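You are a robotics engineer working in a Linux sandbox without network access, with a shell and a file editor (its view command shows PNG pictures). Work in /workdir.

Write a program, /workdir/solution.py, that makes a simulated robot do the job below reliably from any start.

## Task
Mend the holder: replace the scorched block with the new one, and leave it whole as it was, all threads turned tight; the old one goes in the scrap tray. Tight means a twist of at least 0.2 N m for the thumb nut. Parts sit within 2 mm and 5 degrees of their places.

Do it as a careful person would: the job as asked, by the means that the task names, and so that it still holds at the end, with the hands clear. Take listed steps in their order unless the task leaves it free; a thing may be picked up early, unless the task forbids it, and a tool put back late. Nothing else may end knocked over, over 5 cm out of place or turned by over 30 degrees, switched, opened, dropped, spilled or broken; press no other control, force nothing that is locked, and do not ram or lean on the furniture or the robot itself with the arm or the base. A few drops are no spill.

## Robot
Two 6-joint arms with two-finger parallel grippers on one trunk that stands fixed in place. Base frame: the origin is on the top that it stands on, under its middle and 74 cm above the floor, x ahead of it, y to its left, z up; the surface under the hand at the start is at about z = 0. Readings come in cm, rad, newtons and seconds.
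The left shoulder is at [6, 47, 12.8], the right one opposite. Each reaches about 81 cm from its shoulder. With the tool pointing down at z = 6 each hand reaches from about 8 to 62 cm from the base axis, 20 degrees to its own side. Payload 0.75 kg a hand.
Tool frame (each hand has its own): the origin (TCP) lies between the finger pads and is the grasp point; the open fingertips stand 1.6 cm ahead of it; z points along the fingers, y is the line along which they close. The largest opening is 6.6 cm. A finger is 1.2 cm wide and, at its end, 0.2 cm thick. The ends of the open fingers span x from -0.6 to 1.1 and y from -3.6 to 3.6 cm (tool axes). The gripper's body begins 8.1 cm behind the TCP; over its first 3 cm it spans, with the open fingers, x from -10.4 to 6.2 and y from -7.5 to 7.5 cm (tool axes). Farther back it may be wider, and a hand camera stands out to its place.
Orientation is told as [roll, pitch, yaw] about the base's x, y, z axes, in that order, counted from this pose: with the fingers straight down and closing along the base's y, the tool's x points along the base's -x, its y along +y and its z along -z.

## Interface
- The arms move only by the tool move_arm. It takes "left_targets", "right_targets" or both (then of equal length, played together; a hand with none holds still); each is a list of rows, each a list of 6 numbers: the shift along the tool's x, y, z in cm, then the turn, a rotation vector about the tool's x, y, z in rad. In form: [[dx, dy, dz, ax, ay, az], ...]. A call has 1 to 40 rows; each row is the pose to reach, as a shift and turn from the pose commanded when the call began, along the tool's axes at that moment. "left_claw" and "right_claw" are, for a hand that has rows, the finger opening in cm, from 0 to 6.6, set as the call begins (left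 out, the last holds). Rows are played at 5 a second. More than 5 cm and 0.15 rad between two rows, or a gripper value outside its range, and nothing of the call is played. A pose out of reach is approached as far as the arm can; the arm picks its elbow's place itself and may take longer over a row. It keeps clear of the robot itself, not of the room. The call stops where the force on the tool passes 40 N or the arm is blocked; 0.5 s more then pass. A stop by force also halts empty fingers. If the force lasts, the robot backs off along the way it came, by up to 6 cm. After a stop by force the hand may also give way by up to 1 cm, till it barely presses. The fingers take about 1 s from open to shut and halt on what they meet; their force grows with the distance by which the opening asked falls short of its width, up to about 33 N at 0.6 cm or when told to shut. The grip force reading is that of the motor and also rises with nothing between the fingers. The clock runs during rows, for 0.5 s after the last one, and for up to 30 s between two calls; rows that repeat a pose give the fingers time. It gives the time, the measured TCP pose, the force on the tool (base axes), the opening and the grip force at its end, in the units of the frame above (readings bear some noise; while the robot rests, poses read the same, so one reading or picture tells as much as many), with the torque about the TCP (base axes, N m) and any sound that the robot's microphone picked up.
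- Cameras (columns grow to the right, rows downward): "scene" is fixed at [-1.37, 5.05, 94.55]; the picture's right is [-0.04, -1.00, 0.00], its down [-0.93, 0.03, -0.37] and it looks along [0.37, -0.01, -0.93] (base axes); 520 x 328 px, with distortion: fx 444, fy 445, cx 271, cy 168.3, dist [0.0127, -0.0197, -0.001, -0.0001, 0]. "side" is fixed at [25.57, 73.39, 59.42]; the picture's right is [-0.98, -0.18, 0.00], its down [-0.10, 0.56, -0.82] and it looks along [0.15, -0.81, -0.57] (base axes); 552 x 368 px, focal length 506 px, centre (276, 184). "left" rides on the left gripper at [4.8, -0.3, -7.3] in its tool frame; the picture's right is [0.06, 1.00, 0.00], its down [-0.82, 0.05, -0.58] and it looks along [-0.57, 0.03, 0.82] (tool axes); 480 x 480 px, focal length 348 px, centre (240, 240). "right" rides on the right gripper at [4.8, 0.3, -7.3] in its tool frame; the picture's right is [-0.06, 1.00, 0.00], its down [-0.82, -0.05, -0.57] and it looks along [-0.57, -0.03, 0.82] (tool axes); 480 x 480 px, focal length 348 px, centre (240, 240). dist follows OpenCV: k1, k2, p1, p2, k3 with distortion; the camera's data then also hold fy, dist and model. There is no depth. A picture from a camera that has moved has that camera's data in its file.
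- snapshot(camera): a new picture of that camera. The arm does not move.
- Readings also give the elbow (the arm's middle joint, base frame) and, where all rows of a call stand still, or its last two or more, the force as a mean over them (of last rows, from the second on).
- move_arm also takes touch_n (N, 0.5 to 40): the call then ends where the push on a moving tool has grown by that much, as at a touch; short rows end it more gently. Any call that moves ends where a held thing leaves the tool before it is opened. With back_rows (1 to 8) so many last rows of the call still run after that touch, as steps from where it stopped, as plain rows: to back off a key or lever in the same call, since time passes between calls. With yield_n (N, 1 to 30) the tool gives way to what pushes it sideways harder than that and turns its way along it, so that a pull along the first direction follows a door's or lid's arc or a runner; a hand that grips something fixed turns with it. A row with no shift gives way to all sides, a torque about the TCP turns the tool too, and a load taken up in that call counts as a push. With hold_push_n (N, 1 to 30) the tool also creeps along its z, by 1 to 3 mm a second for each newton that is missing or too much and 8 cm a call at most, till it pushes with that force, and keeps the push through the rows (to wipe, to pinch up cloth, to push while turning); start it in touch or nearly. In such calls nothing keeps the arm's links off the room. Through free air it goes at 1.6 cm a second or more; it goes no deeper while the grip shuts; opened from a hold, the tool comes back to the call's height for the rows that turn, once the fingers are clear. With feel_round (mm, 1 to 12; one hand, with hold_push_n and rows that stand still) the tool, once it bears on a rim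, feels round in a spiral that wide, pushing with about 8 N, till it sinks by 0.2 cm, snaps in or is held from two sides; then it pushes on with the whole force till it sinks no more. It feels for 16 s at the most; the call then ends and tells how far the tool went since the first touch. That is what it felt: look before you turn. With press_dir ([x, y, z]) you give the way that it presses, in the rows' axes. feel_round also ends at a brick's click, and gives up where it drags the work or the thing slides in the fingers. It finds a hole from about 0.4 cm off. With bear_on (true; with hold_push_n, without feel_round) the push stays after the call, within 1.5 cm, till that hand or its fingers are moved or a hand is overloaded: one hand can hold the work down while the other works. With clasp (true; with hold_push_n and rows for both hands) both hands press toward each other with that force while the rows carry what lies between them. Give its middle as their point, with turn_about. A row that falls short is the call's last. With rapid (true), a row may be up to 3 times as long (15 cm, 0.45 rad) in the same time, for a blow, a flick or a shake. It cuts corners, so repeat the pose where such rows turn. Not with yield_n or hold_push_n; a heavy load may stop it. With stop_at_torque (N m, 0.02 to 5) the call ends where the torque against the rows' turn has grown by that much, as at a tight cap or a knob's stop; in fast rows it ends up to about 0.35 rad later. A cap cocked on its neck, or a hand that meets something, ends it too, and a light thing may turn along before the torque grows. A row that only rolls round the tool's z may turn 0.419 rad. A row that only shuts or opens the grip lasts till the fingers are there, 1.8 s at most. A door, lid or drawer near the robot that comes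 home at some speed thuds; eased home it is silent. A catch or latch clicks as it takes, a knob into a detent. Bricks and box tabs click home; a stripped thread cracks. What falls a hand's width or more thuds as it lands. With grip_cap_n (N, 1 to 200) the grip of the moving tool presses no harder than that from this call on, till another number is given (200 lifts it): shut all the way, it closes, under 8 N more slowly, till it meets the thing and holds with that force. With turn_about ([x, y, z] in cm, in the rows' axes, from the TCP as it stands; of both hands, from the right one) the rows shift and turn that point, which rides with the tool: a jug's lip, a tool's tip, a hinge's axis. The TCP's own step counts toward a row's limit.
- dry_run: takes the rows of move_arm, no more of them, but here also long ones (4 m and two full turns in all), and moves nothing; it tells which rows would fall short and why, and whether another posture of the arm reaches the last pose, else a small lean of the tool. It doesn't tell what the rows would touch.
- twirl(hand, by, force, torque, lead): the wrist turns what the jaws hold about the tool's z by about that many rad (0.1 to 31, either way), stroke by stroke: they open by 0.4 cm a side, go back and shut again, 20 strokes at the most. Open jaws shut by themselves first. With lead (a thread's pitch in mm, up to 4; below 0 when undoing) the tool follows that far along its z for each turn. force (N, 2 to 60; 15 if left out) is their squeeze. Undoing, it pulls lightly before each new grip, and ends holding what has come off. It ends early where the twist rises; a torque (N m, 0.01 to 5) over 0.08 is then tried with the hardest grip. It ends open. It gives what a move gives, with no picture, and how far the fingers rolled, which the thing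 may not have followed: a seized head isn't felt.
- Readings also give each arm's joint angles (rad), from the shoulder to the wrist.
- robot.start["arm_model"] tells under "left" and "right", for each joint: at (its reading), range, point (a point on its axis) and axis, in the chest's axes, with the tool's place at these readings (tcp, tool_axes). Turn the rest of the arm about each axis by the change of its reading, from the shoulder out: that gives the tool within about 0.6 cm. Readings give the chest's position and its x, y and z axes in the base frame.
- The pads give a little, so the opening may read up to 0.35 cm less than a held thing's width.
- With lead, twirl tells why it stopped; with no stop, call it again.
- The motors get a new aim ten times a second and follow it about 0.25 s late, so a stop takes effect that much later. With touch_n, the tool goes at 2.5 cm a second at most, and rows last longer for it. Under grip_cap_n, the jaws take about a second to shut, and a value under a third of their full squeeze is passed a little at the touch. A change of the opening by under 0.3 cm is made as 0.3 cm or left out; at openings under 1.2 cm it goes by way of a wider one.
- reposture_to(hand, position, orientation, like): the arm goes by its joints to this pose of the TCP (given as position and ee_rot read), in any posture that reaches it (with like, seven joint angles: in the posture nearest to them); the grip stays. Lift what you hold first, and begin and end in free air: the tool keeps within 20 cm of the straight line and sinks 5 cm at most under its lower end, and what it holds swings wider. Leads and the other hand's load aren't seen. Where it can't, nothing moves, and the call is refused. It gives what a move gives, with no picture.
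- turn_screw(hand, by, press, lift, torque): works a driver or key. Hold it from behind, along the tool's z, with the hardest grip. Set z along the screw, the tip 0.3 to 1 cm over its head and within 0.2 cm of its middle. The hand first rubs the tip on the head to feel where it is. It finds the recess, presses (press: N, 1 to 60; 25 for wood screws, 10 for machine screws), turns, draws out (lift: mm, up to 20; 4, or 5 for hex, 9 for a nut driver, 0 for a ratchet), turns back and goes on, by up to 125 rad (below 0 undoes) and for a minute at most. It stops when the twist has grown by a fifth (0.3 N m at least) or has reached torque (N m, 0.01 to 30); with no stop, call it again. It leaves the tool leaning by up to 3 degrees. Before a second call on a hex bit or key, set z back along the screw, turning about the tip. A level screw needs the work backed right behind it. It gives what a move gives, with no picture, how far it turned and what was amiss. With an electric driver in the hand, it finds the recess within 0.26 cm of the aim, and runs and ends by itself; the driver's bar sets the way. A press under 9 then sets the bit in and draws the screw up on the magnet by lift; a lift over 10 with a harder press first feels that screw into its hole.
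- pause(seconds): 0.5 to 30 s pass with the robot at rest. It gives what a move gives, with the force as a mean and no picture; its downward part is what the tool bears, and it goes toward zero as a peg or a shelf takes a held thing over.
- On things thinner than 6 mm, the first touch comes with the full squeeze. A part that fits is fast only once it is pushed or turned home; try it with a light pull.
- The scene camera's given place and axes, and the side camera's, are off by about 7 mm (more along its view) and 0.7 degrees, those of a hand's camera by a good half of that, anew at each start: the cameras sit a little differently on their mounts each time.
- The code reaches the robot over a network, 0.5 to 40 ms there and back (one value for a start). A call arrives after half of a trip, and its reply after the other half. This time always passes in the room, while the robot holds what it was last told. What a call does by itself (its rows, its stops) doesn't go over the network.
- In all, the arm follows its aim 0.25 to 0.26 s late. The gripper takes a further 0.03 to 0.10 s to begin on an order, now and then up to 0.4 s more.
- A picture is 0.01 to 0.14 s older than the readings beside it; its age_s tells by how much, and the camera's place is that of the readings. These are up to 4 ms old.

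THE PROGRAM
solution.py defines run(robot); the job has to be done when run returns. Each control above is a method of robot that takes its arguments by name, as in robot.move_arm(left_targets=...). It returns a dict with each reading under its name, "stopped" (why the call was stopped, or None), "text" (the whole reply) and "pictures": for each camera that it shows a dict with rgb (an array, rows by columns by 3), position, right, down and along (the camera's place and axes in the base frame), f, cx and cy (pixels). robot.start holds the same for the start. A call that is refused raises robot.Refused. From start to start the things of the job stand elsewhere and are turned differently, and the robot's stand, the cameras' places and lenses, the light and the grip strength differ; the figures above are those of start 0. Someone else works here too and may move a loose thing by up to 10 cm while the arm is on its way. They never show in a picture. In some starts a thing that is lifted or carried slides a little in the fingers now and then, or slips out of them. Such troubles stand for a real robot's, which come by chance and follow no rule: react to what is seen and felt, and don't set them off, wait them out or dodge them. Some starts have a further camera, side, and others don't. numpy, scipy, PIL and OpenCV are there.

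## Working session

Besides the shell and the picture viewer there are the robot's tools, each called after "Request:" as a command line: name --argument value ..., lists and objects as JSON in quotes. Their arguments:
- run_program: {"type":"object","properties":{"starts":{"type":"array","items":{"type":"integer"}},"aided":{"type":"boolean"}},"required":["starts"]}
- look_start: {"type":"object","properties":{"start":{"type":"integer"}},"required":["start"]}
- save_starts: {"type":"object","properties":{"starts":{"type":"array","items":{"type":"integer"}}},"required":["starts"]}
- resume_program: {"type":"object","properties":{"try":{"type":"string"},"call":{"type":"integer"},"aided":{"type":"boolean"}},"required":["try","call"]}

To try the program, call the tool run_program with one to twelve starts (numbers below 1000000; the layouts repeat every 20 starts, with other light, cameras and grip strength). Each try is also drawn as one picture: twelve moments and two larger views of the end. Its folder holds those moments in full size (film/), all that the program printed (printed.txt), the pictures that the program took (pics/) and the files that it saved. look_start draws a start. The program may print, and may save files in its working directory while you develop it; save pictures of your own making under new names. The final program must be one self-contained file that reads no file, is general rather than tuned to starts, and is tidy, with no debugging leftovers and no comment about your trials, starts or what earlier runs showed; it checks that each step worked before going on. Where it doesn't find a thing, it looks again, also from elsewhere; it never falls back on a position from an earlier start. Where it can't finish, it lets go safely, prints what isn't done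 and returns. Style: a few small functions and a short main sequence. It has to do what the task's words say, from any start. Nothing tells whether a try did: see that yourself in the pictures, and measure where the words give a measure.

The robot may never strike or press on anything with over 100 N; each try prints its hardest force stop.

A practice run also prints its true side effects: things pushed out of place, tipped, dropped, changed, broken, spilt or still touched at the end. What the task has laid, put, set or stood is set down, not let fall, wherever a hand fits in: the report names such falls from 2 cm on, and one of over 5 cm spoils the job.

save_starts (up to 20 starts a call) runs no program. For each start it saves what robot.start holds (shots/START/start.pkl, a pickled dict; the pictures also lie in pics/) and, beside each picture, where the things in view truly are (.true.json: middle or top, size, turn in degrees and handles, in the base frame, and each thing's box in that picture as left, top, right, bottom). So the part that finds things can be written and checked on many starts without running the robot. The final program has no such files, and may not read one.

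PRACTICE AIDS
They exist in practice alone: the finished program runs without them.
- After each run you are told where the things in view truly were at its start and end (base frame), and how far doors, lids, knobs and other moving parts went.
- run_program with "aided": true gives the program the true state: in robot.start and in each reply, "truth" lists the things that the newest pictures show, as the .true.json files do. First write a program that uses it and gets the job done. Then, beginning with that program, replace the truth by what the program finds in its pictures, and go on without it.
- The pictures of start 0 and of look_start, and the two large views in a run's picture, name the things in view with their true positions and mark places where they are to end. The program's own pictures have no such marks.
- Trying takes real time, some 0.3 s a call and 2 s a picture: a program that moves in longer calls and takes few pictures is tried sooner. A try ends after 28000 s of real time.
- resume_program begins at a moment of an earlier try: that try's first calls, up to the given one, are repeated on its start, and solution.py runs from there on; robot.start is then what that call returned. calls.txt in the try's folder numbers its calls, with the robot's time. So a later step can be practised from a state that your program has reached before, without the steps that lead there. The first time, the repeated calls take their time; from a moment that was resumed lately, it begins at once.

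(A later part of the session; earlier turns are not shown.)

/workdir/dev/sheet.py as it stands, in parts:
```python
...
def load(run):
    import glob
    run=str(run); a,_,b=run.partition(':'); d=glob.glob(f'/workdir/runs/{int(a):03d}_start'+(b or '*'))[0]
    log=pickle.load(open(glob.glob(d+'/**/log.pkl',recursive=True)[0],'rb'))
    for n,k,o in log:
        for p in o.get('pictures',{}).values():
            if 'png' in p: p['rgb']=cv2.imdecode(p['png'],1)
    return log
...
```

```bash
cd /workdir && cat src/50_bench.py src/60_steps.py dev/foot.py
```

```text
# ---------------------------------------------------------------- the bench and what is on it

class Part:
    """A loose thing. It looks the same at each of its turns about z; seat is its pose on the holder."""

    def __init__(self, name, shape, colour, turns, seat=None, grip_height=0.0, grip_turns=0, seated=True):
        self.name, self.shape, self.colour, self.seated = name, shape, colour, seated
        self.seat, self.place = None if seat is None else pose(seat), None
        self.last, self.level, self.refuted = pose(), 0.0, []
        self.turns = [spin(2 * np.pi * k / turns) for k in range(turns)]
        self.grips = [pose((0, 0, grip_height)) @ spin(2 * np.pi * k / grip_turns) @ DOWN for k in range(grip_turns)]

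    def width(self, grip):
        """The part's size between the fingers of a tool at this pose in its frame."""
        return np.ptp(rim(self.shape.solids[-1], 0)[0] @ grip[:3, 1])


def hand_points(opening):
    """Points on the open fingers and on the underside of the gripper, in the tool frame."""
    fingers = [(x, side * (opening / 2 + y), 1.66 - up) for up in (0, 0.6, 1.2, 2, 3, 4.5, 6, 8) for side in (1, -1)
               for x in np.linspace(-0.16 - 0.37 * up, 0.83 + 0.2 * up, 3) for y in (0, 0.17 + 0.43 * up)]
    return np.array(fingers + [(x, y, -8.1) for x in np.linspace(-10.4, 6.2, 9) for y in np.linspace(-7.5, 7.5, 9)])


def levelled(T, z=None):
    return pose((*T[:2, 3], T[2, 3] if z is None else z), (0, 0, heading(T)))


class Bench:
    """Both arms, and where everything is believed to be."""

    def __init__(self, robot):
        self.robot, self.arms = robot, [Arm(robot, "left"), Arm(robot, "right")]
        self.holder, self.plan = None, None
        self.nuts = [Part("thumb nut", NUT, "brass", 8, (0, y, 3.8), 2.0, 8) for y in STUDS]
        self.nest = Part("nest", NEST, "blue", 1, (0, 0, 2.4), 3.4, 2)
        self.old = Part("scorched block", BLOCK, "brown", 2, (0, 0, 1.4), 3.0, 4)
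        self.new = Part("new block", BLOCK, "white", 2, (0, 0, 1.4), 3.0, 4, seated=False)
        self.tray = Part("scrap tray", TRAY, "red", 2, seated=False)
        self.parts = [*self.nuts, self.nest, self.old, self.new, self.tray]

    # -- what is where

    def holder_shape(self):
        """The holder with the parts that now show on it."""
        shown = [p for p in self.parts if p.seated and not (self.nest.seated and p.shape is BLOCK)]
        return Shape(BASE.solids + [b for p in shown for b in shifted(p.shape.solids, p.seat)],
                     BASE.marks + [b for p in shown for b in shifted(p.shape.marks, p.seat)], feet=False)

    def heights(self, without=None):
        """A height map of everything; furniture is taken to rise steeply from its outline."""
        layers = [np.minimum(2 * depth_in(self.plan.furniture), 27), 40 * (norm(GRID) < 4), relief(BASE.solids, self.holder)]
        for part in self.parts:
            if part is not without and part.place is not None:
                layers.append(relief(part.shape.solids + PINS * (part.shape is BLOCK), part.place))
                if part is self.tray:
                    layers[-1][depth_in(layers[-1]) > 0.7] = TRAY_FLOOR
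        return np.float32(np.max(layers, 0))

    def survey(self):
        """Look at the table with the scene camera and update the loose things' places."""
        for arm in self.arms:
            self.rest(arm)
        picture = self.robot.snapshot(camera="scene")["pictures"]["scene"]
        if self.holder is None:
            self.holder = Plan(picture, camera_pose(picture)).find_holder()
            if self.holder is None:
                raise Trouble("the holder is not in sight")
            for part in self.parts:
                part.place = self.holder @ part.seat if part.seated else None
        self.plan = Plan(picture, camera_pose(picture), self.holder)
        loose = [part for part in self.parts if not part.seated and all(arm.part is not part for arm in self.arms)]
        found = {part: self.plan.candidates(part.colour, part.shape.size) for part in loose}
        for part in loose:
            if part.place is not None and not any(norm((T - part.place)[:2, 3]) < 1.5 for T in found[part]):
                part.last, part.place = part.place, None
        for part in loose:
            if part.place is None:
                self.adopt(part, found[part])

    def adopt(self, part, candidates):
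        """Take the likeliest candidate that no other part claims."""
        taken = [p.place for p in self.parts if p.colour == part.colour and p.place is not None] + part.refuted
        free = [T for T in candidates if all(norm((T - other)[:2, 3]) > 2 for other in taken)]
        free.sort(key=lambda T: not any(arm.reaches(T @ part.grips[0]) for arm in self.arms) if part.grips else 0)
        if free:
            part.place = min((free[0], free[0] @ spin(np.pi)), key=lambda T: -T[:3, 0] @ part.last[:3, 0])

    def sight(self, arm, part):
        """Find a lying part near its believed place in the hand camera, and refine that place."""
        view, camera = self.look(arm)
        level = levelled(part.place, part.level)
        angles = {NUT: [0], BLOCK: range(0, 180, 6)}.get(part.shape, range(-12, 13, 3))
        found = camera @ view.search(part.shape, [inv(camera) @ level @ spin(a) for a in np.radians(angles)], 60)
        top = carried(found, np.array([0, 0, 0.8 * part.shape.size[2]])) - camera[:3, 3]
        found[:3, 3] = camera[:3, 3] + top * (part.level + 0.8 * part.shape.size[2] - camera[2, 3]) / top[2]
        seen, _, match = view.fit(part.shape, inv(camera) @ levelled(found, part.level), doubt(0.5, 0.5, 0.3, 0.5, 0.5, 5))
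        if match < 0.5 or view.share(part.colour, part.shape, seen) < 0.25:
            return False
        part.place = min((camera @ seen @ turn for turn in part.turns), key=lambda T: -T[:3, 0] @ part.place[:3, 0])
        return True

    def sight_holder(self, arm):
        """The holder's pose as this arm's camera has it from here."""
        view, camera = self.look(arm)
        seen, _, match = view.fit(self.holder_shape(), inv(camera) @ self.holder, doubt(0.1, 0.1, 0.1, 0.3, 0.3, 0.3))
        return camera @ seen if match > 0.4 else self.holder

    def look(self, arm):
        """A hand picture. A held part's grip is measured anew in it, and the part then masked."""
        view, camera = arm.look()
        if arm.part:
            seen, _, match = view.fit(arm.part.shape, inv(arm.mount()) @ inv(arm.grip), doubt(0.2, 0.2, 0.2, 3, 3, 3))
            if match > 0.4:
                arm.grip = inv(arm.mount() @ seen)
            view.cover(view.silhouette(arm.part.shape, inv(arm.mount()) @ inv(arm.grip)))
        return view, camera

    # -- getting about

    def rest(self, arm):
        """Lift the hand out of the way, in front of its own shoulder."""
        target = pose(arm.pivots[1] * (1, 1, 0) + (19, 0, 24)) @ DOWN
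        if norm((arm.tool() - target)[:3, 3]) > 4:
            if arm.tool()[2, 3] < 12:
                arm.go(raised(arm.tool(), 14 - arm.tool()[2, 3]))
            self.travel(arm, target) if self.plan else arm.go(target)

    def travel(self, arm, target, **options):
        """Go to a pose over whatever lies between, rolling the wrist where there is room for it."""
        for other in self.arms:
            if other is not arm and abs(target[1, 3]) < 40:
                self.rest(other)
        heights, points = morph(self.heights(arm.part), cv2.MORPH_DILATE, 1.25), hand_points(arm.get("width"))
        if arm.part:
            points = np.vstack([points, carried(inv(arm.grip), arm.part.shape.hull)])

        def lift(poses):
            swept = np.vstack([carried(T, points) for T in poses])
            return max(0.0, (heights[cells(swept)] + 1.2 - swept[:, 2]).max())

        def leg(end):
            start, way = arm.tool(), gap(end, arm.tool())
            up = lift([nudged(start, way * share) for share in np.linspace(0, 1, 25)])
            for T in [raised(start, up), raised(end, up), end] if up > 0.3 else [end]:
                self.expect_free(arm, arm.go(T, **options))

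        joints = arm.inverse(target)
        wind = 0 if joints is None else arm.wrist(joints) - arm.wrist()
        if abs(wind) > 1:
            inward = (arm.pivots[1] + (19, 0, 0) - arm.tool()[:3, 3]) * (1, 1, 0)
            places = [pose(inward * share) @ arm.tool() for share in np.linspace(0, 1, 9)]
            lifts = [lift([T @ spin(a) for a in np.linspace(0, wind, 16)]) for T in places]
            best = int(np.argmin(lifts + 3 * np.arange(9)))
            if best or lifts[0]:
                leg(raised(places[best], lifts[best]))
            self.expect_free(arm, arm.roll(wind))
        leg(target)

    def expect_free(self, arm, stopped):
        """Check after a move that nothing was in the way and that a held part is still held."""
        part = arm.part
        if part and (arm.get("width") < part.width(arm.grip) - 0.7 or "left the tool" in (stopped or "")):
            part.last, part.place, arm.part = arm.tool() @ inv(arm.grip), None, None
            raise Trouble(f"the {part.name} slipped out of the fingers")
        if stopped:
            raise Trouble("the hand met something on its way")

    def choose(self, part, goals=()):
        """The arm, grip and goal with most room for the hand; None if no arm reaches the part and a goal."""
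        heights = self.heights(part)
        grown = [morph(heights, cv2.MORPH_DILATE, margin) for margin in (0, 0.25, 0.5, 0.75, 1, 1.5, 2)]

        def worth(arm, T, grip):
            points = carried(T @ grip, hand_points(part.width(grip) + 1))
            room = sum((layer[cells(points)] < points[:, 2]).all() for layer in grown)
            return np.sqrt(room) if room and arm.reaches(T @ grip) else -np.inf

        options = []
        for arm, grip in itertools.product(self.arms, part.grips):
            first = worth(arm, part.place, grip)
            for goal in (list(goals) or [part.place]) if first > 0 else ():
                last = worth(arm, goal, grip)
                if last > 0:
                    rolls = [arm.wrist(arm.inverse(arm.uncorrected(T @ grip))) for T in (part.place, goal)]
                    effort = 0.05 * (abs(rolls[0] - arm.wrist()) + abs(rolls[1] - rolls[0])) + 0.02 * norm(goal[:3, 3] - arm.pivots[1])
                    options.append((first + last - effort, arm, grip, goal))
        return max(options, key=lambda o: o[0])[1:] if options else None

    def free_spot(self, arm, users):
        """A clear place near by for the held part, within reach of this arm and of the users."""
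        part, here = arm.part, levelled(arm.tool() @ inv(arm.grip), 0)
        room = depth_in((self.heights(part) == 0) & self.plan.seen)
        footprint = carried(levelled(pose(), 0) @ spin(heading(here)), part.shape.hull)[:, :2]
        spots = GRID[::4, ::4].reshape(-1, 2)
        clear = room[cells(spots[:, None] + footprint)].min(1)
        cost = norm(spots - here[:2, 3]) - 6 * np.minimum(clear, 4.5) + 2 * np.maximum(0, 18 - norm(spots))
        for user in {arm, *users}:
            cost += 3 * np.maximum(0, norm(spots - user.pivots[1, :2]) - 53)
        for k in np.argsort(np.where(clear > 1.5, cost, np.inf))[:60]:
            T = pose((*spots[k], 0), (0, 0, heading(here)))
            if arm.reaches(T @ arm.grip) and all(any(u.reaches(T @ g) for g in part.grips) for u in users):
                return T
        raise Trouble(f"there is no free place for the {part.name}")


# ---------------------------------------------------------------- steps of the job

STROKE = 5.2


def calibrate(bench, arm):
    """Fit the fingers, then the holder from several sides, leaning the tool where it is far."""
    side, fingers, good = np.sign(arm.pivots[1, 1]), 0, 0
    outward = np.cross(bench.holder[:3, 3] - arm.pivots[1], (0, 0, 1))
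    for x, y, z, yaw, pitch in [(-2, 2, 11, 0, 0), (0, 9, 9, -1.5, 0), (3, 3, 9, -2.8, 0), (-1, 0, 6.5, 0, 0), (0, 3, 10, 0, 0.45)]:
        view = pose((x, y * side, z), (0, 0, yaw * side)) @ pose(turn=(0, pitch, 0)) @ DOWN
        leaned = [nudged(raised(bench.holder, 3), np.r_[0, 0, 0, outward / norm(outward) * lean]) @ view for lean in np.arange(0, 0.7, 0.1)]
        target = next((T for T in leaned if arm.reaches(T, 0)), None)
        if target is not None:
            bench.travel(arm, target)
            fingers += fingers < 2 and arm.learn_mount()
            good += arm.learn_from(bench.holder_shape(), bench.holder, reach=(90, 25, 25, 0, 0)[good])
    if good < 3 or not fingers:
        raise Trouble(f"the {arm.side} hand camera does not find the holder")


def straddle(bench, part, goals=()):
    """Put open fingers round a part. Gives the arm and the goal, or None if no arm reaches both."""
    plan = None
    for _ in range(3):
        if part.place is None:
            bench.survey()
        if part.place is None:
            raise Trouble(f"the {part.name} is not in sight")
        chosen = bench.choose(part, goals)
        if chosen is None:
            return None
        if plan and chosen[0] is arm and norm(gap(raised(part.place @ chosen[1], 5), arm.tool())[3:]) < 0.8:
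            break
        plan = arm, grip, goal = chosen
        bench.travel(arm, raised(part.place @ grip, 5), claw=6.6)
        refine(bench, arm, part)
    arm, grip, goal = chosen
    bench.expect_free(arm, arm.go(raised(part.place @ grip, 2.5), claw=min(part.width(grip) + 1.2, 6.6)))
    refine(bench, arm, part)
    bench.expect_free(arm, arm.settle(raised(part.place @ grip, 2), (0.15, 0.15, 0.3)))
    bench.expect_free(arm, arm.settle(part.place @ grip, (0.06 if part.shape is NUT else 0.12, 0.12, 0.1)))
    return arm, goal


def refine(bench, arm, part):
    if part.seated:
        part.place = bench.sight_holder(arm) @ part.seat
    elif not bench.sight(arm, part):
        part.last, part.place = part.place, None
        raise Trouble(f"the {part.name} is not where it was")


def take(bench, arm, part):
    """Shut the fingers on a part and check that they hold it."""
    arm.jaws(0, 30)
    grip = inv(part.place) @ arm.tool()
    if abs(arm.get("width") - part.width(grip)) > 0.4:
        arm.jaws(min(part.width(grip) + 1.2, 6.6))
        arm.glide(raised(arm.tool(), 3))
        part.last, part.place = part.place, part.place if part.seated else None
        raise Trouble(f"the fingers missed the {part.name}")
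    arm.part, arm.grip = part, grip


def lift(bench, arm, height):
    """Draw the held part straight up."""
    part, start = arm.part, arm.tool()
    part.seated, part.place = False, None
    for dz in np.linspace(0, height, int(height / 1.2) + 2)[1:]:
        bench.expect_free(arm, arm.glide(raised(start, dz), pace=0.5, free=False, touch_n=25))
    bench.look(arm)


def pick(bench, part, goals=()):
    """Pick a part up with an arm that reaches one of the goals; the other arm brings it over if need be."""
    chosen = straddle(bench, part, goals)
    if chosen is None and goals:
        users = [a for a in bench.arms if any(a.reaches(goal @ grip) for goal in goals for grip in part.grips)]
        park(bench, pick(bench, part)[0], users[:1])
        chosen = straddle(bench, part, goals)
    if chosen is None:
        raise Trouble(f"the {part.name} is out of reach")
    take(bench, chosen[0], part)
    lift(bench, chosen[0], {NEST: 3.3, BLOCK: 2.2}[part.shape] if part.seated else 1.1)
    return chosen


def release(bench, arm, place):
    """Let go of the held part, which stays at this place, and draw back."""
    part, arm.part = arm.part, None
    part.place = place
    arm.glide(arm.tool(), free=False)
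    arm.jaws(min(part.width(arm.grip) + 1.2, 6.6))
    arm.glide(raised(arm.tool(), 3))


def set_down(bench, arm, place):
    """Lower the held part until it stands, and let go."""
    part = arm.part
    bench.travel(arm, raised(place, 1.5) @ arm.grip)
    bench.look(arm)
    bench.expect_free(arm, arm.settle(raised(place, 0.6) @ arm.grip, (0.2, 0.2, 0.3)))
    arm.glide(raised(place, -1.2) @ arm.grip, pace=0.25, free=False, touch_n=4)
    bench.expect_free(arm, None)
    if (arm.tool() @ inv(arm.grip))[2, 3] > place[2, 3] + 0.8:
        raise Trouble(f"something lies where the {part.name} was to go")
    part.level = place[2, 3]
    release(bench, arm, levelled(arm.tool() @ inv(arm.grip), part.level))


def park(bench, arm, users):
    set_down(bench, arm, bench.free_spot(arm, users))


def insert(bench, arm, turn, rim_height, depth):
    """Lower the held part onto its seat, which takes it from rim_height on, until it has sunk by depth."""
    part = arm.part
    bench.travel(arm, raised(bench.holder @ part.seat @ turn, rim_height + 1.3) @ arm.grip)
    for attempt in range(14):
        seat = bench.sight_holder(arm) @ part.seat @ turn
        aside = 0.05 * max(0, attempt - 1) ** 0.6 * np.array([np.cos(2.4 * attempt), np.sin(2.4 * attempt), 0])
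        target = pose(aside) @ seat @ arm.grip
        bench.expect_free(arm, arm.settle(raised(target, rim_height + 0.35), (0.06, 0.06, 0.2)))
        for _ in range(3):
            arm.glide(raised(target, rim_height - depth - 0.5), pace=0.25, free=False, touch_n=7)
            bench.expect_free(arm, None)
            sunk = rim_height - (arm.tool() - target)[2, 3]
            say('push', attempt, round(sunk, 2), mmdeg(gap(target, arm.tool())), arm.get('wrist_force'))
            if sunk > depth - 0.12:
                return seat
            if sunk < 0.4:
                break
            target[:2, 3] = arm.tool()[:2, 3]
        arm.glide(raised(target, rim_height + 0.6), pace=0.5, free=False)
    raise Trouble(f"the {part.name} does not go onto its seat")


def held_fast(arm):
    """Pull lightly at the gripped nut; a nut that is on its thread does not follow."""
    start = arm.tool()
    arm.glide(raised(start, 0.9), pace=0.45, free=False)
    fast = (arm.tool() - start)[2, 3] + 0.03 * arm.get("wrist_force")[2] < 0.2
    say('pull', round((arm.tool() - start)[2, 3], 2), arm.get('wrist_force'))
    if fast:
        arm.glide(start, free=False)
    return fast


def regrip(arm, nut, wrist):
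    """Open, roll the wrist back, and take the nut again."""
    arm.jaws(3.6)
    arm.roll(wrist - arm.wrist())
    target = nut.place @ nut.grips[0]
    arm.settle(target @ spin(heading(inv(target) @ arm.tool())), (0.08, 0.12, 0.12), tries=4)
    arm.jaws(0, 25)


def unscrew(bench, nut):
    arm, _ = straddle(bench, nut)
    for stroke in range(12):
        regrip(arm, nut, STROKE / 2)
        arm.roll(-STROKE, -PITCH * STROKE / 2 / np.pi)
        nut.place = raised(nut.place, PITCH * STROKE / 2 / np.pi)
        if stroke > 3 and not held_fast(arm):
            arm.part, arm.grip = nut, nut.grips[0]
            lift(bench, arm, 0.6)
            return park(bench, arm, [arm])
    raise Trouble("a thumb nut does not come off")


def screw_on(bench, nut):
    arm, _ = pick(bench, nut, [bench.holder @ nut.seat @ turn for turn in nut.turns])
    rim_height = STUD_TOP - nut.seat[2, 3]
    bench.travel(arm, raised(bench.holder @ nut.seat, rim_height + 2) @ spin(heading(arm.tool() @ inv(arm.grip))) @ arm.grip)
    arm.roll(-STROKE / 2 - arm.wrist())
    for attempt in range(4):
        seat = bench.sight_holder(arm) @ nut.seat
        target = seat @ spin(heading(inv(seat) @ arm.tool() @ DOWN)) @ DOWN @ pose(-inv(arm.grip)[:3, 3])
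        say('grip', inv(arm.grip)[:3, 3], np.degrees(inv(arm.grip)[:2, 2]))
        arm.settle(raised(target, rim_height + 0.35), (0.05, 0.05, 0.2))
        report('hover', arm, target)
        arm.glide(raised(target, rim_height - 0.7), pace=0.25, free=False)
        report('down', arm, target)
        arm.roll(STROKE, 0.1, stop_at_torque=0.15)
        report('turned', arm, target)
        if held_fast(arm):
            break
        arm.roll(-STROKE / 2 - arm.wrist())
    else:
        raise Trouble("a thumb nut does not catch its thread")
    arm.part, nut.seated = None, True
    nut.place = raised(seat, rim_height - 0.1)
    for stroke in range(9):
        regrip(arm, nut, -STROKE / 2)
        stopped = arm.roll(STROKE, 0.1, stop_at_torque=0.15)
        nut.place = raised(nut.place, -0.1)
        report('stroke', arm, target)
        if stopped:
            break
    nut.place = seat
    regrip(arm, nut, -1)
    report('before', arm, target)
    for _ in range(2):
        arm.roll(0.6, pace=0.03, stop_at_torque=0.15)
        report('tight', arm, target)
    arm.jaws(3.6)
    arm.glide(raised(arm.tool(), 3))


def scrap(bench):
    bench.survey()
    arm, _ = pick(bench, bench.old, [raised(bench.tray.place @ spin(a), TRAY_FLOOR) for a in np.arange(4) * np.pi / 2])
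    goal = inv(bench.tray.place) @ _
    bench.travel(arm, raised(bench.tray.place @ goal, 6) @ arm.grip)
    if not bench.sight(arm, bench.tray):
        raise Trouble("the tray is not where it was")
    set_down(bench, arm, levelled(bench.tray.place @ goal, TRAY_FLOOR))


def fit_part(bench, part, rim_height):
    arm, goal = pick(bench, part, [bench.holder @ part.seat @ turn for turn in part.turns])
    seat = insert(bench, arm, inv(bench.holder @ part.seat) @ goal, rim_height, rim_height)
    part.seated = True
    release(bench, arm, seat)


def run(robot):
    bench = Bench(robot)
    bench.survey()
    for arm in bench.arms[::-1]:
        calibrate(bench, arm)
    for nut in bench.nuts:
        unscrew(bench, nut)
    arm, _ = pick(bench, bench.nest)
    park(bench, arm, [arm])
    scrap(bench)
    fit_part(bench, bench.new, 1.0)
    fit_part(bench, bench.nest, STUD_TOP - 2.4)
    for nut in bench.nuts:
        screw_on(bench, nut)
    bench.survey()

# ======== development only
import pickle, sys, time, traceback, functools
np.set_printoptions(precision=2, suppress=True, linewidth=170)
class Log:
    def __init__(s, robot):
        s.r=robot; s.start=robot.start; s.Refused=robot.Refused; s.log=[('start',{},robot.start)]; s.notes=[]; s.text=[]
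    def __getattr__(s,name):
        f=getattr(s.r,name)
        def g(**k):
            o=f(**k); s.log.append((name,k,o))
            if o.get('stopped'): say('STOP',o['stopped'].split(';')[0].replace('stopped in ','').replace('the force on the tool changed by as much as was asked','touch'))
            snd=[l for l in o.get('text','').split('\n') if 'sound' in l.lower() or 'heard' in l.lower()]
            if snd: say('SOUND',snd[0][:100])
            return o
        return g
    def save(s):
        for n,k,o in s.log:
            for p in o.get('pictures',{}).values():
                if 'rgb' in p: p['png']=cv2.imencode('.png',p.pop('rgb'))[1]
        pickle.dump(s.log,open('log.pkl','wb')); pickle.dump(s.notes,open('notes.pkl','wb')); open('trace.txt','w').write('\n'.join(s.text)+'\n')
LOG=None
def say(*a): LOG.text.append(' '.join(map(str,('[%d]'%(len(LOG.log)-1),)+a)))
def mmdeg(v): return np.r_[v[:3]*10,np.degrees(v[3:])].round(1)
def true_things(name):
    for n,k,o in LOG.log[::-1]:
        if 'truth' in o and o.get('pictures'):
            return [(t['centre'],t['yaw'],t['tilt']) for t in o['truth'] if t['name']==name and 'centre' in t]
    return []
def report(tag,arm,target):
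    f,t,w=arm.get('wrist_force'),arm.get('wrist_torque'),arm.wrist()
    if 'truth' in LOG.start: arm.picture()
    near=[x for x in true_things('thumb nut') if np.hypot(x[0][0]-target[0,3],x[0][1]-target[1,3])<5]
    say(tag,mmdeg(-gap(target,arm.tool()))[:3],f,t,'wrist %.2f'%w,arm.get('width'),near)
_fit=View.fit
def _fit2(s,shape,guess,d,*a,**k):
    out=_fit(s,shape,guess,d,*a,**k)
    name={id(NUT):'nut',id(NEST):'nest',id(BLOCK):'block',id(TRAY):'tray'}.get(id(shape),type(shape).__name__)
    LOG.notes.append(('fit',len(LOG.log)-1,s.outline(shape,out[0])[1],out[2],out[0],guess,name))
    say(' fit',name,round(out[2],2),mmdeg(twist(inv(guess)@out[0])))
    return out
View.fit=_fit2
_share=View.share
def _share2(s,*a):
    out=_share(s,*a); say(' share',a[0],round(out,2)); return out
View.share=_share2
def _traced(f):
    @functools.wraps(f)
    def g(*a,**k):
        say('>',f.__name__,*[getattr(x,'name',None) or getattr(x,'side',None) for x in a if isinstance(x,(Part,Arm))])
        try: return f(*a,**k)
        except Trouble as t:
            if not getattr(t,'told',0): say('TROUBLE',t); print('[%d]'%(len(LOG.log)-1),t); t.told=1
            raise
    return g
for _n in 'calibrate straddle pick set_down insert unscrew screw_on scrap fit_part tighten'.split():
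    if _n in globals(): globals()[_n]=_traced(globals()[_n])
Bench.survey=_traced(Bench.survey)
_run=run
def run(robot):
    global LOG
    LOG=Log(robot)
    try: _run(LOG)
    except Trouble: pass
    except Exception: say(traceback.format_exc()); print(traceback.format_exc()[-400:])
    finally: LOG.save()
```

View /workdir/start0/pics/000_scene.png

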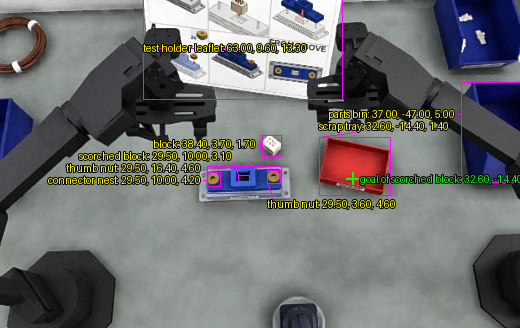

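```bash
cd /workdir && ls runs runs/011_start27 && cat runs/011_start27/trace.txt | grep -v ' fit \| share' | cut -c1-210 | tail -120; cat dev/calls.py dev/fits.py dev/sheet.py
```

```text
runs:
002_start0
003_start0
004_start0
005_start10
005_start12
005_start18
005_start7
006_start0
007_start1
007_start2
007_start3
008_start0
009_start20
009_start21
009_start22
009_start23
009_start24
009_start25
009_start26
009_start27
009_start28
009_start29
010_start20
010_start27
010_start30
011_start20
011_start27
011_start30
012_start27

runs/011_start27:
calls.txt
film
film.png
log.pkl
notes.pkl
pics
printed.txt
solution.py
trace.txt
[0] > survey
[3] > calibrate right
[19] > calibrate left
[36] > unscrew thumb nut
[36] > straddle thumb nut
[81] pull 0.2 [  0.8   1.5 -15.5]
[90] pull 0.04 [  0.5   0.9 -16.5]
[99] pull 0.78 [-0.5  0.8 -2.1]
[101] > set_down right
[108] STOP row 5 (right hand): touch
[111] > unscrew thumb nut
[111] > straddle thumb nut
[157] pull 0.14 [  1.1  -2.6 -15.6]
[163] pull 0.19 [  1.3  -0.5 -15.8]
[170] pull 0.79 [ 0.8 -0.3 -2.5]
[172] > set_down left
[179] STOP row 5 (left hand): touch
[182] > pick nest
[182] > straddle nest
[200] > set_down right
[207] STOP row 1 (right hand): touch
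[210] > scrap
[210] > survey
[214] > pick scorched block
[214] > straddle scorched block
[229] > set_down right
[233] STOP row 4 (right hand): touch
[236] > fit_part new block
[236] > pick new block
[236] > straddle new block
[251] > insert right
[259] STOP row 5 (right hand): touch
[259] push 0 0.08 [ 0.2  0.2 -9.2 -0.2  0.   0.1] [ 0.3 -1.  -1.7]
[266] STOP row 9 (right hand): touch
[266] push 1 0.92 [ 0.3 -0.3 -0.8 -0.5  0.1 -0.2] [0.4 0.8 4.2]
[269] > fit_part nest
[269] > pick nest
[269] > straddle nest
[284] > insert right
[291] STOP row 13 (right hand): touch
[291] push 0 1.79 [ 1.1 -1.3 -3.5 -0.8  0.1 -0.4] [1.7 2.9 3.7]
[292] push 0 1.82 [-0.6 -1.3 -3.2 -1.   0.5 -0.2] [-0.8 -3.6  3.5]
[293] push 0 1.81 [-0.1 -0.  -3.3 -1.   0.6 -0.2] [-2.4 -8.   4.9]
[302] STOP row 12 (right hand): touch
[302] push 1 1.93 [ 0.3 -0.9 -2.1 -0.4  0.1 -0.2] [0.6 2.5 2.9]
[303] STOP row 4 (right hand): touch
[303] push 1 2.06 [-0.1 -0.3 -0.8 -0.6  0.4 -0.2] [ 0.  -0.3 -2. ]
[306] > screw_on thumb nut
[306] > pick thumb nut
[306] > straddle thumb nut
[322] grip [-0.29 -0.08  2.36] [ 0.09 -1.07]
[328] hover [ 0.2 -0.4 10.4] [ 2.3  4.1 -1.2] [-0.03  0.04  0.03] wrist -2.57 2.55 [([29.6, -6.4, 5.7], -130.0, 1)]
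[330] down [-1.  -0.   6.2] [-0.5 -2.1  9.5] [-0.08  0.1  -0.04] wrist -2.57 2.55 [([29.5, -6.4, 5.3], -130.0, 0)]
[332] turned [-4.4  1.9  4.8] [-1.8 -1.3  6.1] [0.01 0.22 0.03] wrist 2.61 2.55 [([29.5, -6.4, 5.2], -66.0, 0)]
[333] pull 0.01 [  3.4   5.7 -21. ]
[342] stroke [-4.5  2.6  2.2] [ 2.8  4.5 -4.1] [0.   0.01 0.07] wrist 2.59 2.55 [([29.5, -6.4, 5.1], 2.0, 0)]
[350] stroke [-4.3  0.5  0.7] [-2.1 -3.2  1.9] [0.01 0.   0.08] wrist 2.59 2.59 [([29.5, -6.4, 5.0], 65.0, 0)]
[358] stroke [-4.3 -0.3 -0.3] [ 1.8  4.  -0.6] [-0.01 -0.07  0.05] wrist 2.60 2.59 [([29.5, -6.4, 4.9], 128.0, 0)]
[367] stroke [-4.4 -0.1 -2.1] [-3.3 -4.1  0. ] [0.   0.03 0.  ] wrist 2.60 2.59 [([29.5, -6.4, 4.8], -169.0, 0)]
[376] stroke [-4.4  3.7 -2. ] [-0.9 -1.7  0.5] [0.   0.21 0.02] wrist 2.61 2.52 [([29.5, -6.4, 4.7], -96.0, 0)]
[385] stroke [-4.2  1.7 -1. ] [-0.4 -0.1 -0.1] [ 0.01 -0.07  0.06] wrist 2.61 2.55 [([29.5, -6.4, 4.6], 38.0, 0)]
[392] STOP row 8 (right hand): the torque grew by the amount asked
[393] stroke [-5.4 -4.3 -3.9] [-1.  -1.4  0.6] [-0.01  0.   -0.28] wrist -0.13 2.59 [([29.5, -6.4, 4.6], -9.0, 0)]
[400] before [-4.5 -0.9 -3.9] [-0.2 -0.4  0.9] [-0.01  0.01  0.08] wrist -0.99 2.59 [([29.5, -6.4, 4.6], -9.0, 0)]
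[401] STOP row 10 (right hand): the torque grew by the amount asked
[402] tight [-4.5 -0.6 -4.2] [-0.6 -1.   0.5] [-0.02  0.04 -0.23] wrist -0.74 2.59 [([29.5, -6.4, 4.6], -10.0, 0)]
[403] STOP row 3 (right hand): the torque grew by the amount asked
[404] tight [-4.4 -0.9 -4.1] [-0.3 -0.2  1.5] [-0.02  0.04 -0.19] wrist -0.71 2.59 [([29.5, -6.4, 4.6], -10.0, 0)]
[406] > screw_on thumb nut
[406] > pick thumb nut
[406] > straddle thumb nut
[426] grip [-0.24 -0.02  2.19] [-0.14 -0.18]
[432] hover [-0.5  0.1 10.2] [ 1.4 -3.4 -1.6] [-0.01 -0.02 -0.01] wrist -2.60 2.55 [([29.5, 6.3, 5.7], 9.0, 1)]
[434] down [-0.5  0.   6. ] [0.  0.7 8.9] [0.14 0.09 0.04] wrist -2.59 2.55 [([29.5, 6.4, 5.3], 10.0, 0)]
[436] turned [1.7 1.3 4.5] [-0.7  0.4  5. ] [0.2  0.03 0.03] wrist 2.60 2.55 [([29.5, 6.4, 5.2], 73.0, 0)]
[437] pull 0.0 [  3.3  -6.8 -22. ]
[446] stroke [-0.3  2.4  2.8] [-2.   3.4 -0.2] [0.06 0.   0.07] wrist 2.60 2.59 [([29.5, 6.4, 5.1], 136.0, 0)]
[455] stroke [-1.9  3.2  2. ] [-1.   0.9  3.6] [0.03 0.09 0.07] wrist 2.60 2.55 [([29.5, 6.4, 5.0], -162.0, 0)]
[464] stroke [-1.   2.7  0.7] [ 1.3 -2.2  0.4] [0.09 0.04 0.05] wrist 2.60 2.59 [([29.5, 6.4, 4.9], -99.0, 0)]
[473] stroke [1.  1.4 0.9] [ 0.2 -3.5  0.3] [0.06 0.04 0.06] wrist 2.61 2.55 [([29.5, 6.4, 4.8], -35.0, 0)]
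[481] stroke [0.2 2.  0.2] [-0.3 -0.3  1. ] [ 0.11 -0.01  0.07] wrist 2.59 2.59 [([29.5, 6.4, 4.7], 29.0, 0)]
[488] STOP row 13 (left hand): the torque grew by the amount asked
[489] stroke [-0.   2.2 -0.7] [ 0.1 -0.3 -0.2] [-0.01 -0.05 -0.26] wrist 2.08 2.59 [([29.5, 6.4, 4.6], 135.0, 0)]
[493] before [-0.1  2.1 -0.6] [ 0.5  1.5 -0.2] [-0.11 -0.02 -0.14] wrist -1.00 2.55 [([29.5, 6.4, 4.6], 135.0, 0)]
[494] STOP row 3 (left hand): the torque grew by the amount asked
[495] tight [-0.4  2.1 -0.7] [-0.3  0.1  0.8] [-0.07 -0.02 -0.14] wrist -0.98 2.55 [([29.5, 6.4, 4.6], 135.0, 0)]
[496] STOP row 3 (left hand): the torque grew by the amount asked
[497] tight [-0.5  2.1 -0.7] [-0.9  0.2  0.3] [-0.01 -0.1  -0.13] wrist -0.97 2.55 [([29.5, 6.4, 4.6], 135.0, 0)]
[499] > survey
import sys; sys.path.insert(0,'/workdir/dev')
from sheet import *
np.set_printoptions(precision=2,suppress=True,linewidth=200)
log=load(sys.argv[1])
for i in range(int(sys.argv[2]),min(len(log),int(sys.argv[3])+1)):
    n,k,o=log[i]
    if n=='snapshot': print(i,'snap',k['camera']); continue
    s=k.get('hand') or ('left' if 'left_targets' in k else 'right'); r=k.get(s+'_targets',[[0]*6])
    opt={a.replace(s+'_',''):b for a,b in k.items() if 'targets' not in a and a!='hand'}
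    print(i,s[0],len(r),np.array(r[-1]),opt or '','P',o[s+'_position'],'j6',o[s+'_joint angles'][6],'F',o[s+'_wrist_force'],'Tz',o[s+'_wrist_torque'][2],'w',o[s+'_width'],(o['stopped'] or '')[11:60])
import sys,glob; sys.path.insert(0,'/workdir/dev')
from sheet import *
def notes(run):
    a,_,b=run.partition(':'); return pickle.load(open(glob.glob(f'/workdir/runs/{int(a):03d}_start'+(b or '*'))[0]+'/notes.pkl','rb'))
def overlay(rgb,px,size=300,pad=15):
    px=px[(px>-30).all(1)&(px<510).all(1)]
    lo,hi=(px.min(0)-pad,px.max(0)+pad) if len(px) else (np.zeros(2),np.full(2,480)); k=size/max(hi-lo)
    im=cv2.warpAffine(rgb,np.array([[k,0,-lo[0]*k],[0,k,-lo[1]*k]]),(size,size),flags=cv2.INTER_CUBIC if k>1 else cv2.INTER_AREA)
    for q in np.int32(np.round((px-lo)*k)): im[max(q[1],0):max(q[1]+2,0),max(q[0],0):max(q[0]+2,0)]=(255,0,0) if rgb[...,0].mean()<1.3*rgb[...,1].mean() else (0,255,0)
    return im
if __name__=='__main__':
    ims=[];lab=[]
    for arg in sys.argv[1:]:   # RUN:START/call,call[/name]
        run,calls,*name=arg.split('/'); log=load(run); N=notes(run)
        for c in map(int,calls.split(',')):
            rgb=list(log[c][2]['pictures'].values())[0]['rgb']; F=[n for n in N if n[0]=='fit' and n[1]==c and (not name or n[6]==name[0])]
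            if not F or name==['raw']: ims.append(cv2.resize(rgb,(300,300),interpolation=cv2.INTER_AREA)); lab.append(c)
            for n in F[-2:]: ims.append(overlay(rgb,n[2])); lab.append('%d %.2f'%(c,n[3]))
    sheet(ims,'/workdir/view/a.png',min(4,len(ims)),lab)
import sys,pickle,numpy as np,cv2
def sheet(ims,out,cols=4,labels=None,scale=1):
    h=max(i.shape[0] for i in ims); w=max(i.shape[1] for i in ims)
    rows=-(-len(ims)//cols); g=np.zeros((rows*h,cols*w,3),np.uint8)
    for k,i in enumerate(ims):
        i=np.ascontiguousarray(i).copy()
        if labels: cv2.putText(i,str(labels[k]),(4,i.shape[0]-8),0,0.6,(255,255,0),2)
        g[k//cols*h:k//cols*h+i.shape[0],k%cols*w:k%cols*w+i.shape[1]]=i
    if scale!=1: g=cv2.resize(g,None,fx=scale,fy=scale,interpolation=cv2.INTER_AREA if scale<1 else cv2.INTER_CUBIC)
    cv2.imwrite(out,g[...,::-1])
def load(run):
    import glob
    run=str(run); a,_,b=run.partition(':'); d=glob.glob(f'/workdir/runs/{int(a):03d}_start'+(b or '*'))[0]
    log=pickle.load(open(glob.glob(d+'/**/log.pkl',recursive=True)[0],'rb'))
    for n,k,o in log:
        for p in o.get('pictures',{}).values():
            if 'png' in p: p['rgb']=cv2.imdecode(p['png'],1)
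    return log
if __name__=='__main__':
    log=load(sys.argv[1]); lo=int(sys.argv[2]) if len(sys.argv)>2 else 1; hi=int(sys.argv[3]) if len(sys.argv)>3 else 9999
    cols=int(sys.argv[4]) if len(sys.argv)>4 else 4; sc=float(sys.argv[5]) if len(sys.argv)>5 else 1
    ims=[];lab=[]
    for i,(n,k,o) in enumerate(log):
        if lo<=i<=hi:
            for c,p in o.get('pictures',{}).items(): ims.append(p['rgb']); lab.append(f'{i} {c}')
    sheet(ims,'/workdir/view/a.png',cols,lab,sc)
```

```bash
cd /workdir && grep -n 'push\|insert\|fit block' runs/011_start20/trace.txt | cut -c1-150 | tail -50; ls runs/011_start20/film; python3 - <<'E'
import json
d=json.load(open('/workdir/shots/0/pics/000_scene.true.json')) if __import__('os').path.exists('/workdir/shots/0/pics/000_scene.true.json') else None
print(json.dumps(d)[:2500])
E
ls shots/0 shots/0/pics
```

```text
66:[241]  fit block 0.94 [-0.1  0.1  0.2  0.3  0.2  0.1]
70:[243]  fit block 0.93 [ 0.   0.  -0.2 -0.1 -0.1 -0.1]
75:[252]  fit block 0.89 [-0.5  0.3  2.2 -0.  -0.1 -1.8]
77:[254]  fit block 0.84 [-0.3  0.1  0.7  0.  -0.1  0. ]
79:[260]  fit block 0.88 [-0.1  0.2  0.4 -0.3  0.2 -0. ]
80:[260] > insert left
81:[264]  fit block 0.68 [ 0.1 -0.  -0.2  0.7 -2.5  0.4]
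84:[269] push 0 -0.01 [ -0.5   1.  -10.1   0.3   0.1   0.1] [-0.8  1.6  3.3]
85:[271]  fit block 0.68 [-0.4 -0.3  1.5  0.4 -0.4  0.1]
88:[275] push 1 0.7 [ 0.8  0.1 -3.   0.4 -0.3 -0.1] [0.1 0.8 5. ]
90:[276] push 1 0.7 [-0.1 -0.2 -3.   0.7  0.  -0.2] [ 0.3 -0.1  4. ]
92:[277] push 1 0.69 [ 0.1 -0.2 -3.1  1.   0.2 -0.3] [1.2 0.1 2.4]
93:[279]  fit block 0.72 [ 0.3  0.2 -0.4  0.4 -0.5 -0.1]
96:[283] push 2 -0.1 [  0.2  -0.3 -11.   -0.   -0.2  -0.1] [-0.7  0.8  0. ]
97:[285]  fit block 0.74 [-0.5 -0.2  1.  -0.2  0.3  0.2]
100:[289] push 3 0.67 [ 1.2  0.7 -3.3  0.7  0.1  0. ] [-0.9  0.3  4.4]
102:[290] push 3 0.67 [-0.   0.2 -3.3  0.9  0.1 -0.1] [ 0.  -0.2  4.4]
104:[291] push 3 0.68 [-0.1  0.1 -3.2  0.8  0.1 -0.6] [-0.5  0.7  4.4]
105:[293]  fit block 0.71 [ 0.1  0.1 -0.4  0.1 -0.  -0.1]
108:[299] push 4 0.66 [-0.2  0.5 -3.4  0.5  0.3 -0.2] [-0.4  0.6  4. ]
110:[300] push 4 0.67 [-0.2  0.  -3.3  0.6  0.5 -0.2] [-1.7  0.2  3.5]
112:[301] push 4 0.66 [-0.  -0.  -3.4  0.6  0.5 -0.2] [0.5 1.3 2.4]
113:[303]  fit block 0.69 [-0.1  0.   0.4  0.  -0.1  0.2]
116:[306] push 5 0.67 [ 1.7 -0.  -3.3 -0.2 -0.1 -0.1] [-0.3  0.6  4.4]
118:[307] push 5 0.68 [ 0.1  0.  -3.2 -0.3  0.2 -0.2] [ 0.4 -0.5  4.4]
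120:[308] push 5 0.69 [ 0.1  0.1 -3.1 -0.4  0.5 -0.1] [-0.5  0.9  3.6]
121:[310]  fit block 0.71 [ 0.5  0.3 -0.8  0.5 -0.5  0.1]
124:[315] push 6 0.64 [ 0.   1.3 -3.6  0.4  0.1 -0.1] [-0.1 -0.2  4.4]
126:[316] push 6 0.64 [-0.   0.2 -3.6  0.5  0.1 -0.1] [0.7 1.2 3.8]
128:[317] push 6 0.64 [ 0.  -0.  -3.6  0.6  0.1 -0.1] [-0.5  0.4  4.5]
129:[319]  fit block 0.65 [-0.1 -0.1 -0.4 -0.4  0.5 -0.1]
132:[324] push 7 0.73 [-0.2 -0.7 -2.7 -0.3 -0.2  0. ] [ 0.1 -1.1  1.9]
134:[325] push 7 0.74 [-0.1  0.1 -2.6 -0.2 -0.2  0.1] [0.2 0.1 4.2]
136:[326] push 7 0.72 [ 0.1 -0.1 -2.8 -0.3 -0.3  0.1] [0.3 2.  0.3]
137:[328]  fit block 0.75 [-0.5 -0.2  1.6 -0.2 -0.   0. ]
140:[332] push 8 -0.38 [ -0.6   0.3 -13.8   0.1   0.2  -0. ] [0.8 0.3 2.9]
141:[334]  fit block 0.72 [ 0.1 -0.  -0.3  0.1 -0.  -0.2]
144:[337] push 9 0.65 [-0.8  1.  -3.5  0.1  0.1  0. ] [-0.2 -0.6  3.7]
146:[338] push 9 0.63 [ 0.1 -0.1 -3.7  0.1  0.   0. ] [-0.3  0.1 -1. ]
148:[339] push 9 0.64 [-0.3  0.4 -3.6 -0.4 -0.3  0.1] [0.1 0.3 1.7]
149:[341]  fit block 0.69 [ 0.   0.1  0.1 -0.1 -0.1  0. ]
152:[345] push 10 -0.29 [  0.2   0.3 -12.9   0.2  -0.1   0.2] [0.9 0.1 1.9]
153:[347]  fit block 0.68 [ 0.   0.  -0.1  0.2  0.   0. ]
156:[356] push 11 0.21 [ 1.1  1.9 -7.9  0.1 -0.1  0.4] [ 1.1 -4.2 -2. ]
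157:[358]  fit block 0.75 [-0.1 -0.3  0.5 -0.7 -0.1  0.1]
160:[361] push 12 0.6 [-0.7 -0.4 -4.  -0.4 -0.2 -0.3] [-0.3 -0.9  0. ]
162:[362] push 12 0.6 [ 0.   0.1 -4.  -0.4 -0.2  0.1] [1.9 0.5 1.9]
164:[363] push 12 0.62 [-0.1 -0.3 -3.8 -0.4 -0.3  0.3] [ 0.3 -0.4  1.4]
165:[365]  fit block 0.62 [ 0.6  0.4 -0.9  1.  -0.7  0.7]
168:[374] push 13 -0.3 [  1.5   2.4 -13.    0.3  -0.1   0.1] [-0.2  0.2  0.1]
00_0s.png
01_19s.png
02_45s.png
03_76s.png
04_99s.png
05_127s.png
06_158s.png
07_196s.png
08_247s.png
09_314s.png
10_389s.png
11_476s.png
{"time_s": 0.0, "things": [{"name": "block", "centre": [38.4, 3.7, 1.7], "size": [3.6, 2.6, 3.4], "yaw": -133.0, "tilt": 0, "foot_top_z": [0.0, 3.4], "box": [262, 135, 281, 156]}, {"name": "connector nest", "centre": [29.5, 10.0, 4.2], "size": [16.0, 4.4, 3.6], "yaw": -90.0, "tilt": 0, "foot_top_z": [2.4, 6.0], "box": [207, 166, 281, 193]}, {"name": "thumb nut", "centre": [29.5, 16.4, 4.6], "size": [2.6, 2.6, 1.6], "yaw": -90.0, "tilt": 0, "foot_top_z": [3.8, 5.4], "box": [207, 172, 220, 186]}, {"name": "thumb nut", "centre": [29.5, 3.6, 4.6], "size": [2.6, 2.6, 1.6], "yaw": -90.0, "tilt": 0, "foot_top_z": [3.8, 5.4], "box": [267, 170, 280, 183]}, {"name": "scorched block", "centre": [29.5, 10.0, 3.1], "size": [3.6, 2.6, 3.4], "yaw": -90.0, "tilt": 0, "foot_top_z": [1.4, 4.8], "box": [238, 175, 249, 181]}, {"name": "scrap tray", "top": [32.6, -14.4, 0.4], "size": [13.0, 9.0], "yaw": -105.0}, {"name": "scrap tray", "centre": [32.6, -14.4, 1.4], "size": [14.0, 10.0, 2.8], "yaw": -105.0, "tilt": 0, "foot_top_z": [0.0, 2.8], "box": [319, 137, 390, 195]}, {"name": "test holder leaflet", "centre": [63.0, 9.6, 13.3], "size": [42.0, 19.3, 26.5], "yaw": -101.0, "tilt": 0, "foot_top_z": [0.0, 26.5], "box": [143, -3, 342, 99]}, {"name": "parts bin",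 "centre": [37.0, -47.0, 5.0], "size": [14.0, 21.0, 10.0], "yaw": -92.0, "tilt": 0, "foot_top_z": [0.0, 10.0], "box": [461, 82, 543, 182]}]}
shots/0:
pics
start.pkl

shots/0/pics:
000_left.json
000_left.png
000_left.true.json
000_right.json
000_right.png
000_right.true.json
000_scene.json
000_scene.png
000_scene.true.json
000_side.json
000_side.png
000_side.true.json
```

View /workdir/runs/011_start27/film.png

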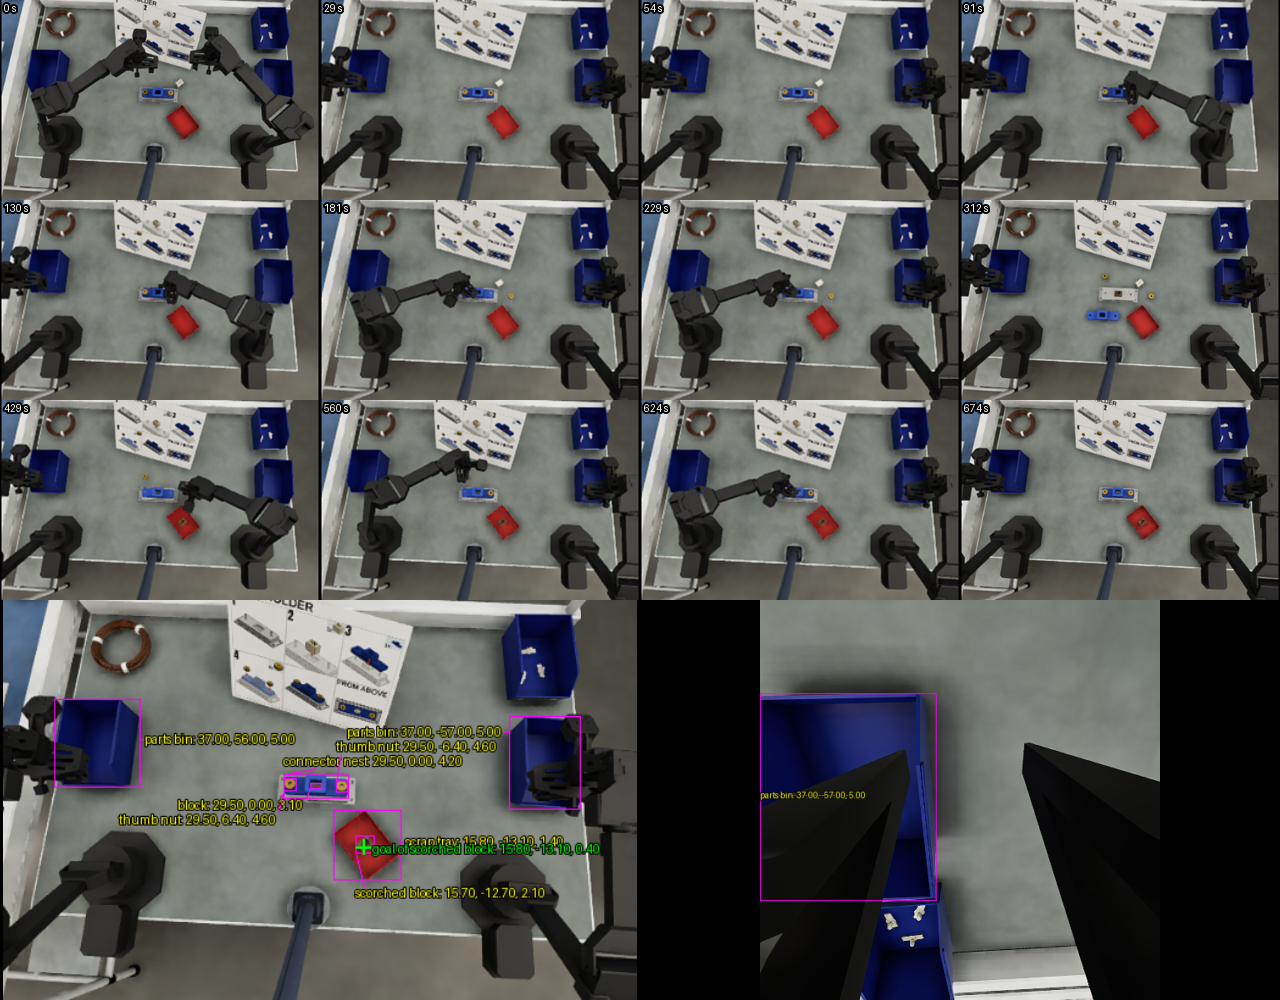

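```bash
cd /workdir && sed -n 55,90p runs/011_start20/trace.txt | cut -c1-150; python3 dev/fits.py 11:20/252,254,260,264,271,279/block 11:20/271,279/raw && echo ok
```

```text
[206]  fit Shape 0.79 [-0.1  0.1  0.6 -0.  -0.  -0. ]
[213]  fit block 0.96 [-0.2  0.1 -0.1 -0.2  0.   0. ]
[213] > set_down left
[217]  fit block 0.92 [-0.1  0.5  0.1  4.   0.1  0.1]
[220] STOP row 5 (left hand): touch
[223] > straddle scorched block
[227]  fit block 0.86 [ 0.2  0.4 -0.7  0.  -0.  -2. ]
[227]  share brown 0.8
[229]  fit block 0.88 [ 0.   0.1 -0.  -0.  -0.  -0.2]
[229]  share brown 0.8
[237]  fit block 0.86 [-0.2  0.3 -0.5 -0.2  0.4 -0.3]
[241]  fit block 0.94 [-0.1  0.1  0.2  0.3  0.2  0.1]
[241]  fit tray 1.0 [-0.6  3.8 -1.4 -0.1  0.1 -0.1]
[241]  share red 1.0
[241] > set_down right
[243]  fit block 0.93 [ 0.   0.  -0.2 -0.1 -0.1 -0.1]
[245] STOP row 5 (right hand): touch
[248] > fit_part new block
[248] > pick new block
[248] > straddle new block
[252]  fit block 0.89 [-0.5  0.3  2.2 -0.  -0.1 -1.8]
[252]  share white 0.76
[254]  fit block 0.84 [-0.3  0.1  0.7  0.  -0.1  0. ]
[254]  share white 0.75
[260]  fit block 0.88 [-0.1  0.2  0.4 -0.3  0.2 -0. ]
[260] > insert left
[264]  fit block 0.68 [ 0.1 -0.  -0.2  0.7 -2.5  0.4]
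[264]  fit Shape 0.9 [ 0.   0.2  0.1  0.  -0.1  0.1]
[269] STOP row 5 (left hand): touch
[269] push 0 -0.01 [ -0.5   1.  -10.1   0.3   0.1   0.1] [-0.8  1.6  3.3]
[271]  fit block 0.68 [-0.4 -0.3  1.5  0.4 -0.4  0.1]
[271]  fit Shape 0.9 [-0.  -0.1  0.2  0.  -0.1  0. ]
[275] STOP row 7 (left hand): touch
[275] push 1 0.7 [ 0.8  0.1 -3.   0.4 -0.3 -0.1] [0.1 0.8 5. ]
[276] STOP row 4 (left hand): touch
[276] push 1 0.7 [-0.1 -0.2 -3.   0.7  0.  -0.2] [ 0.3 -0.1  4. ]
ok
```

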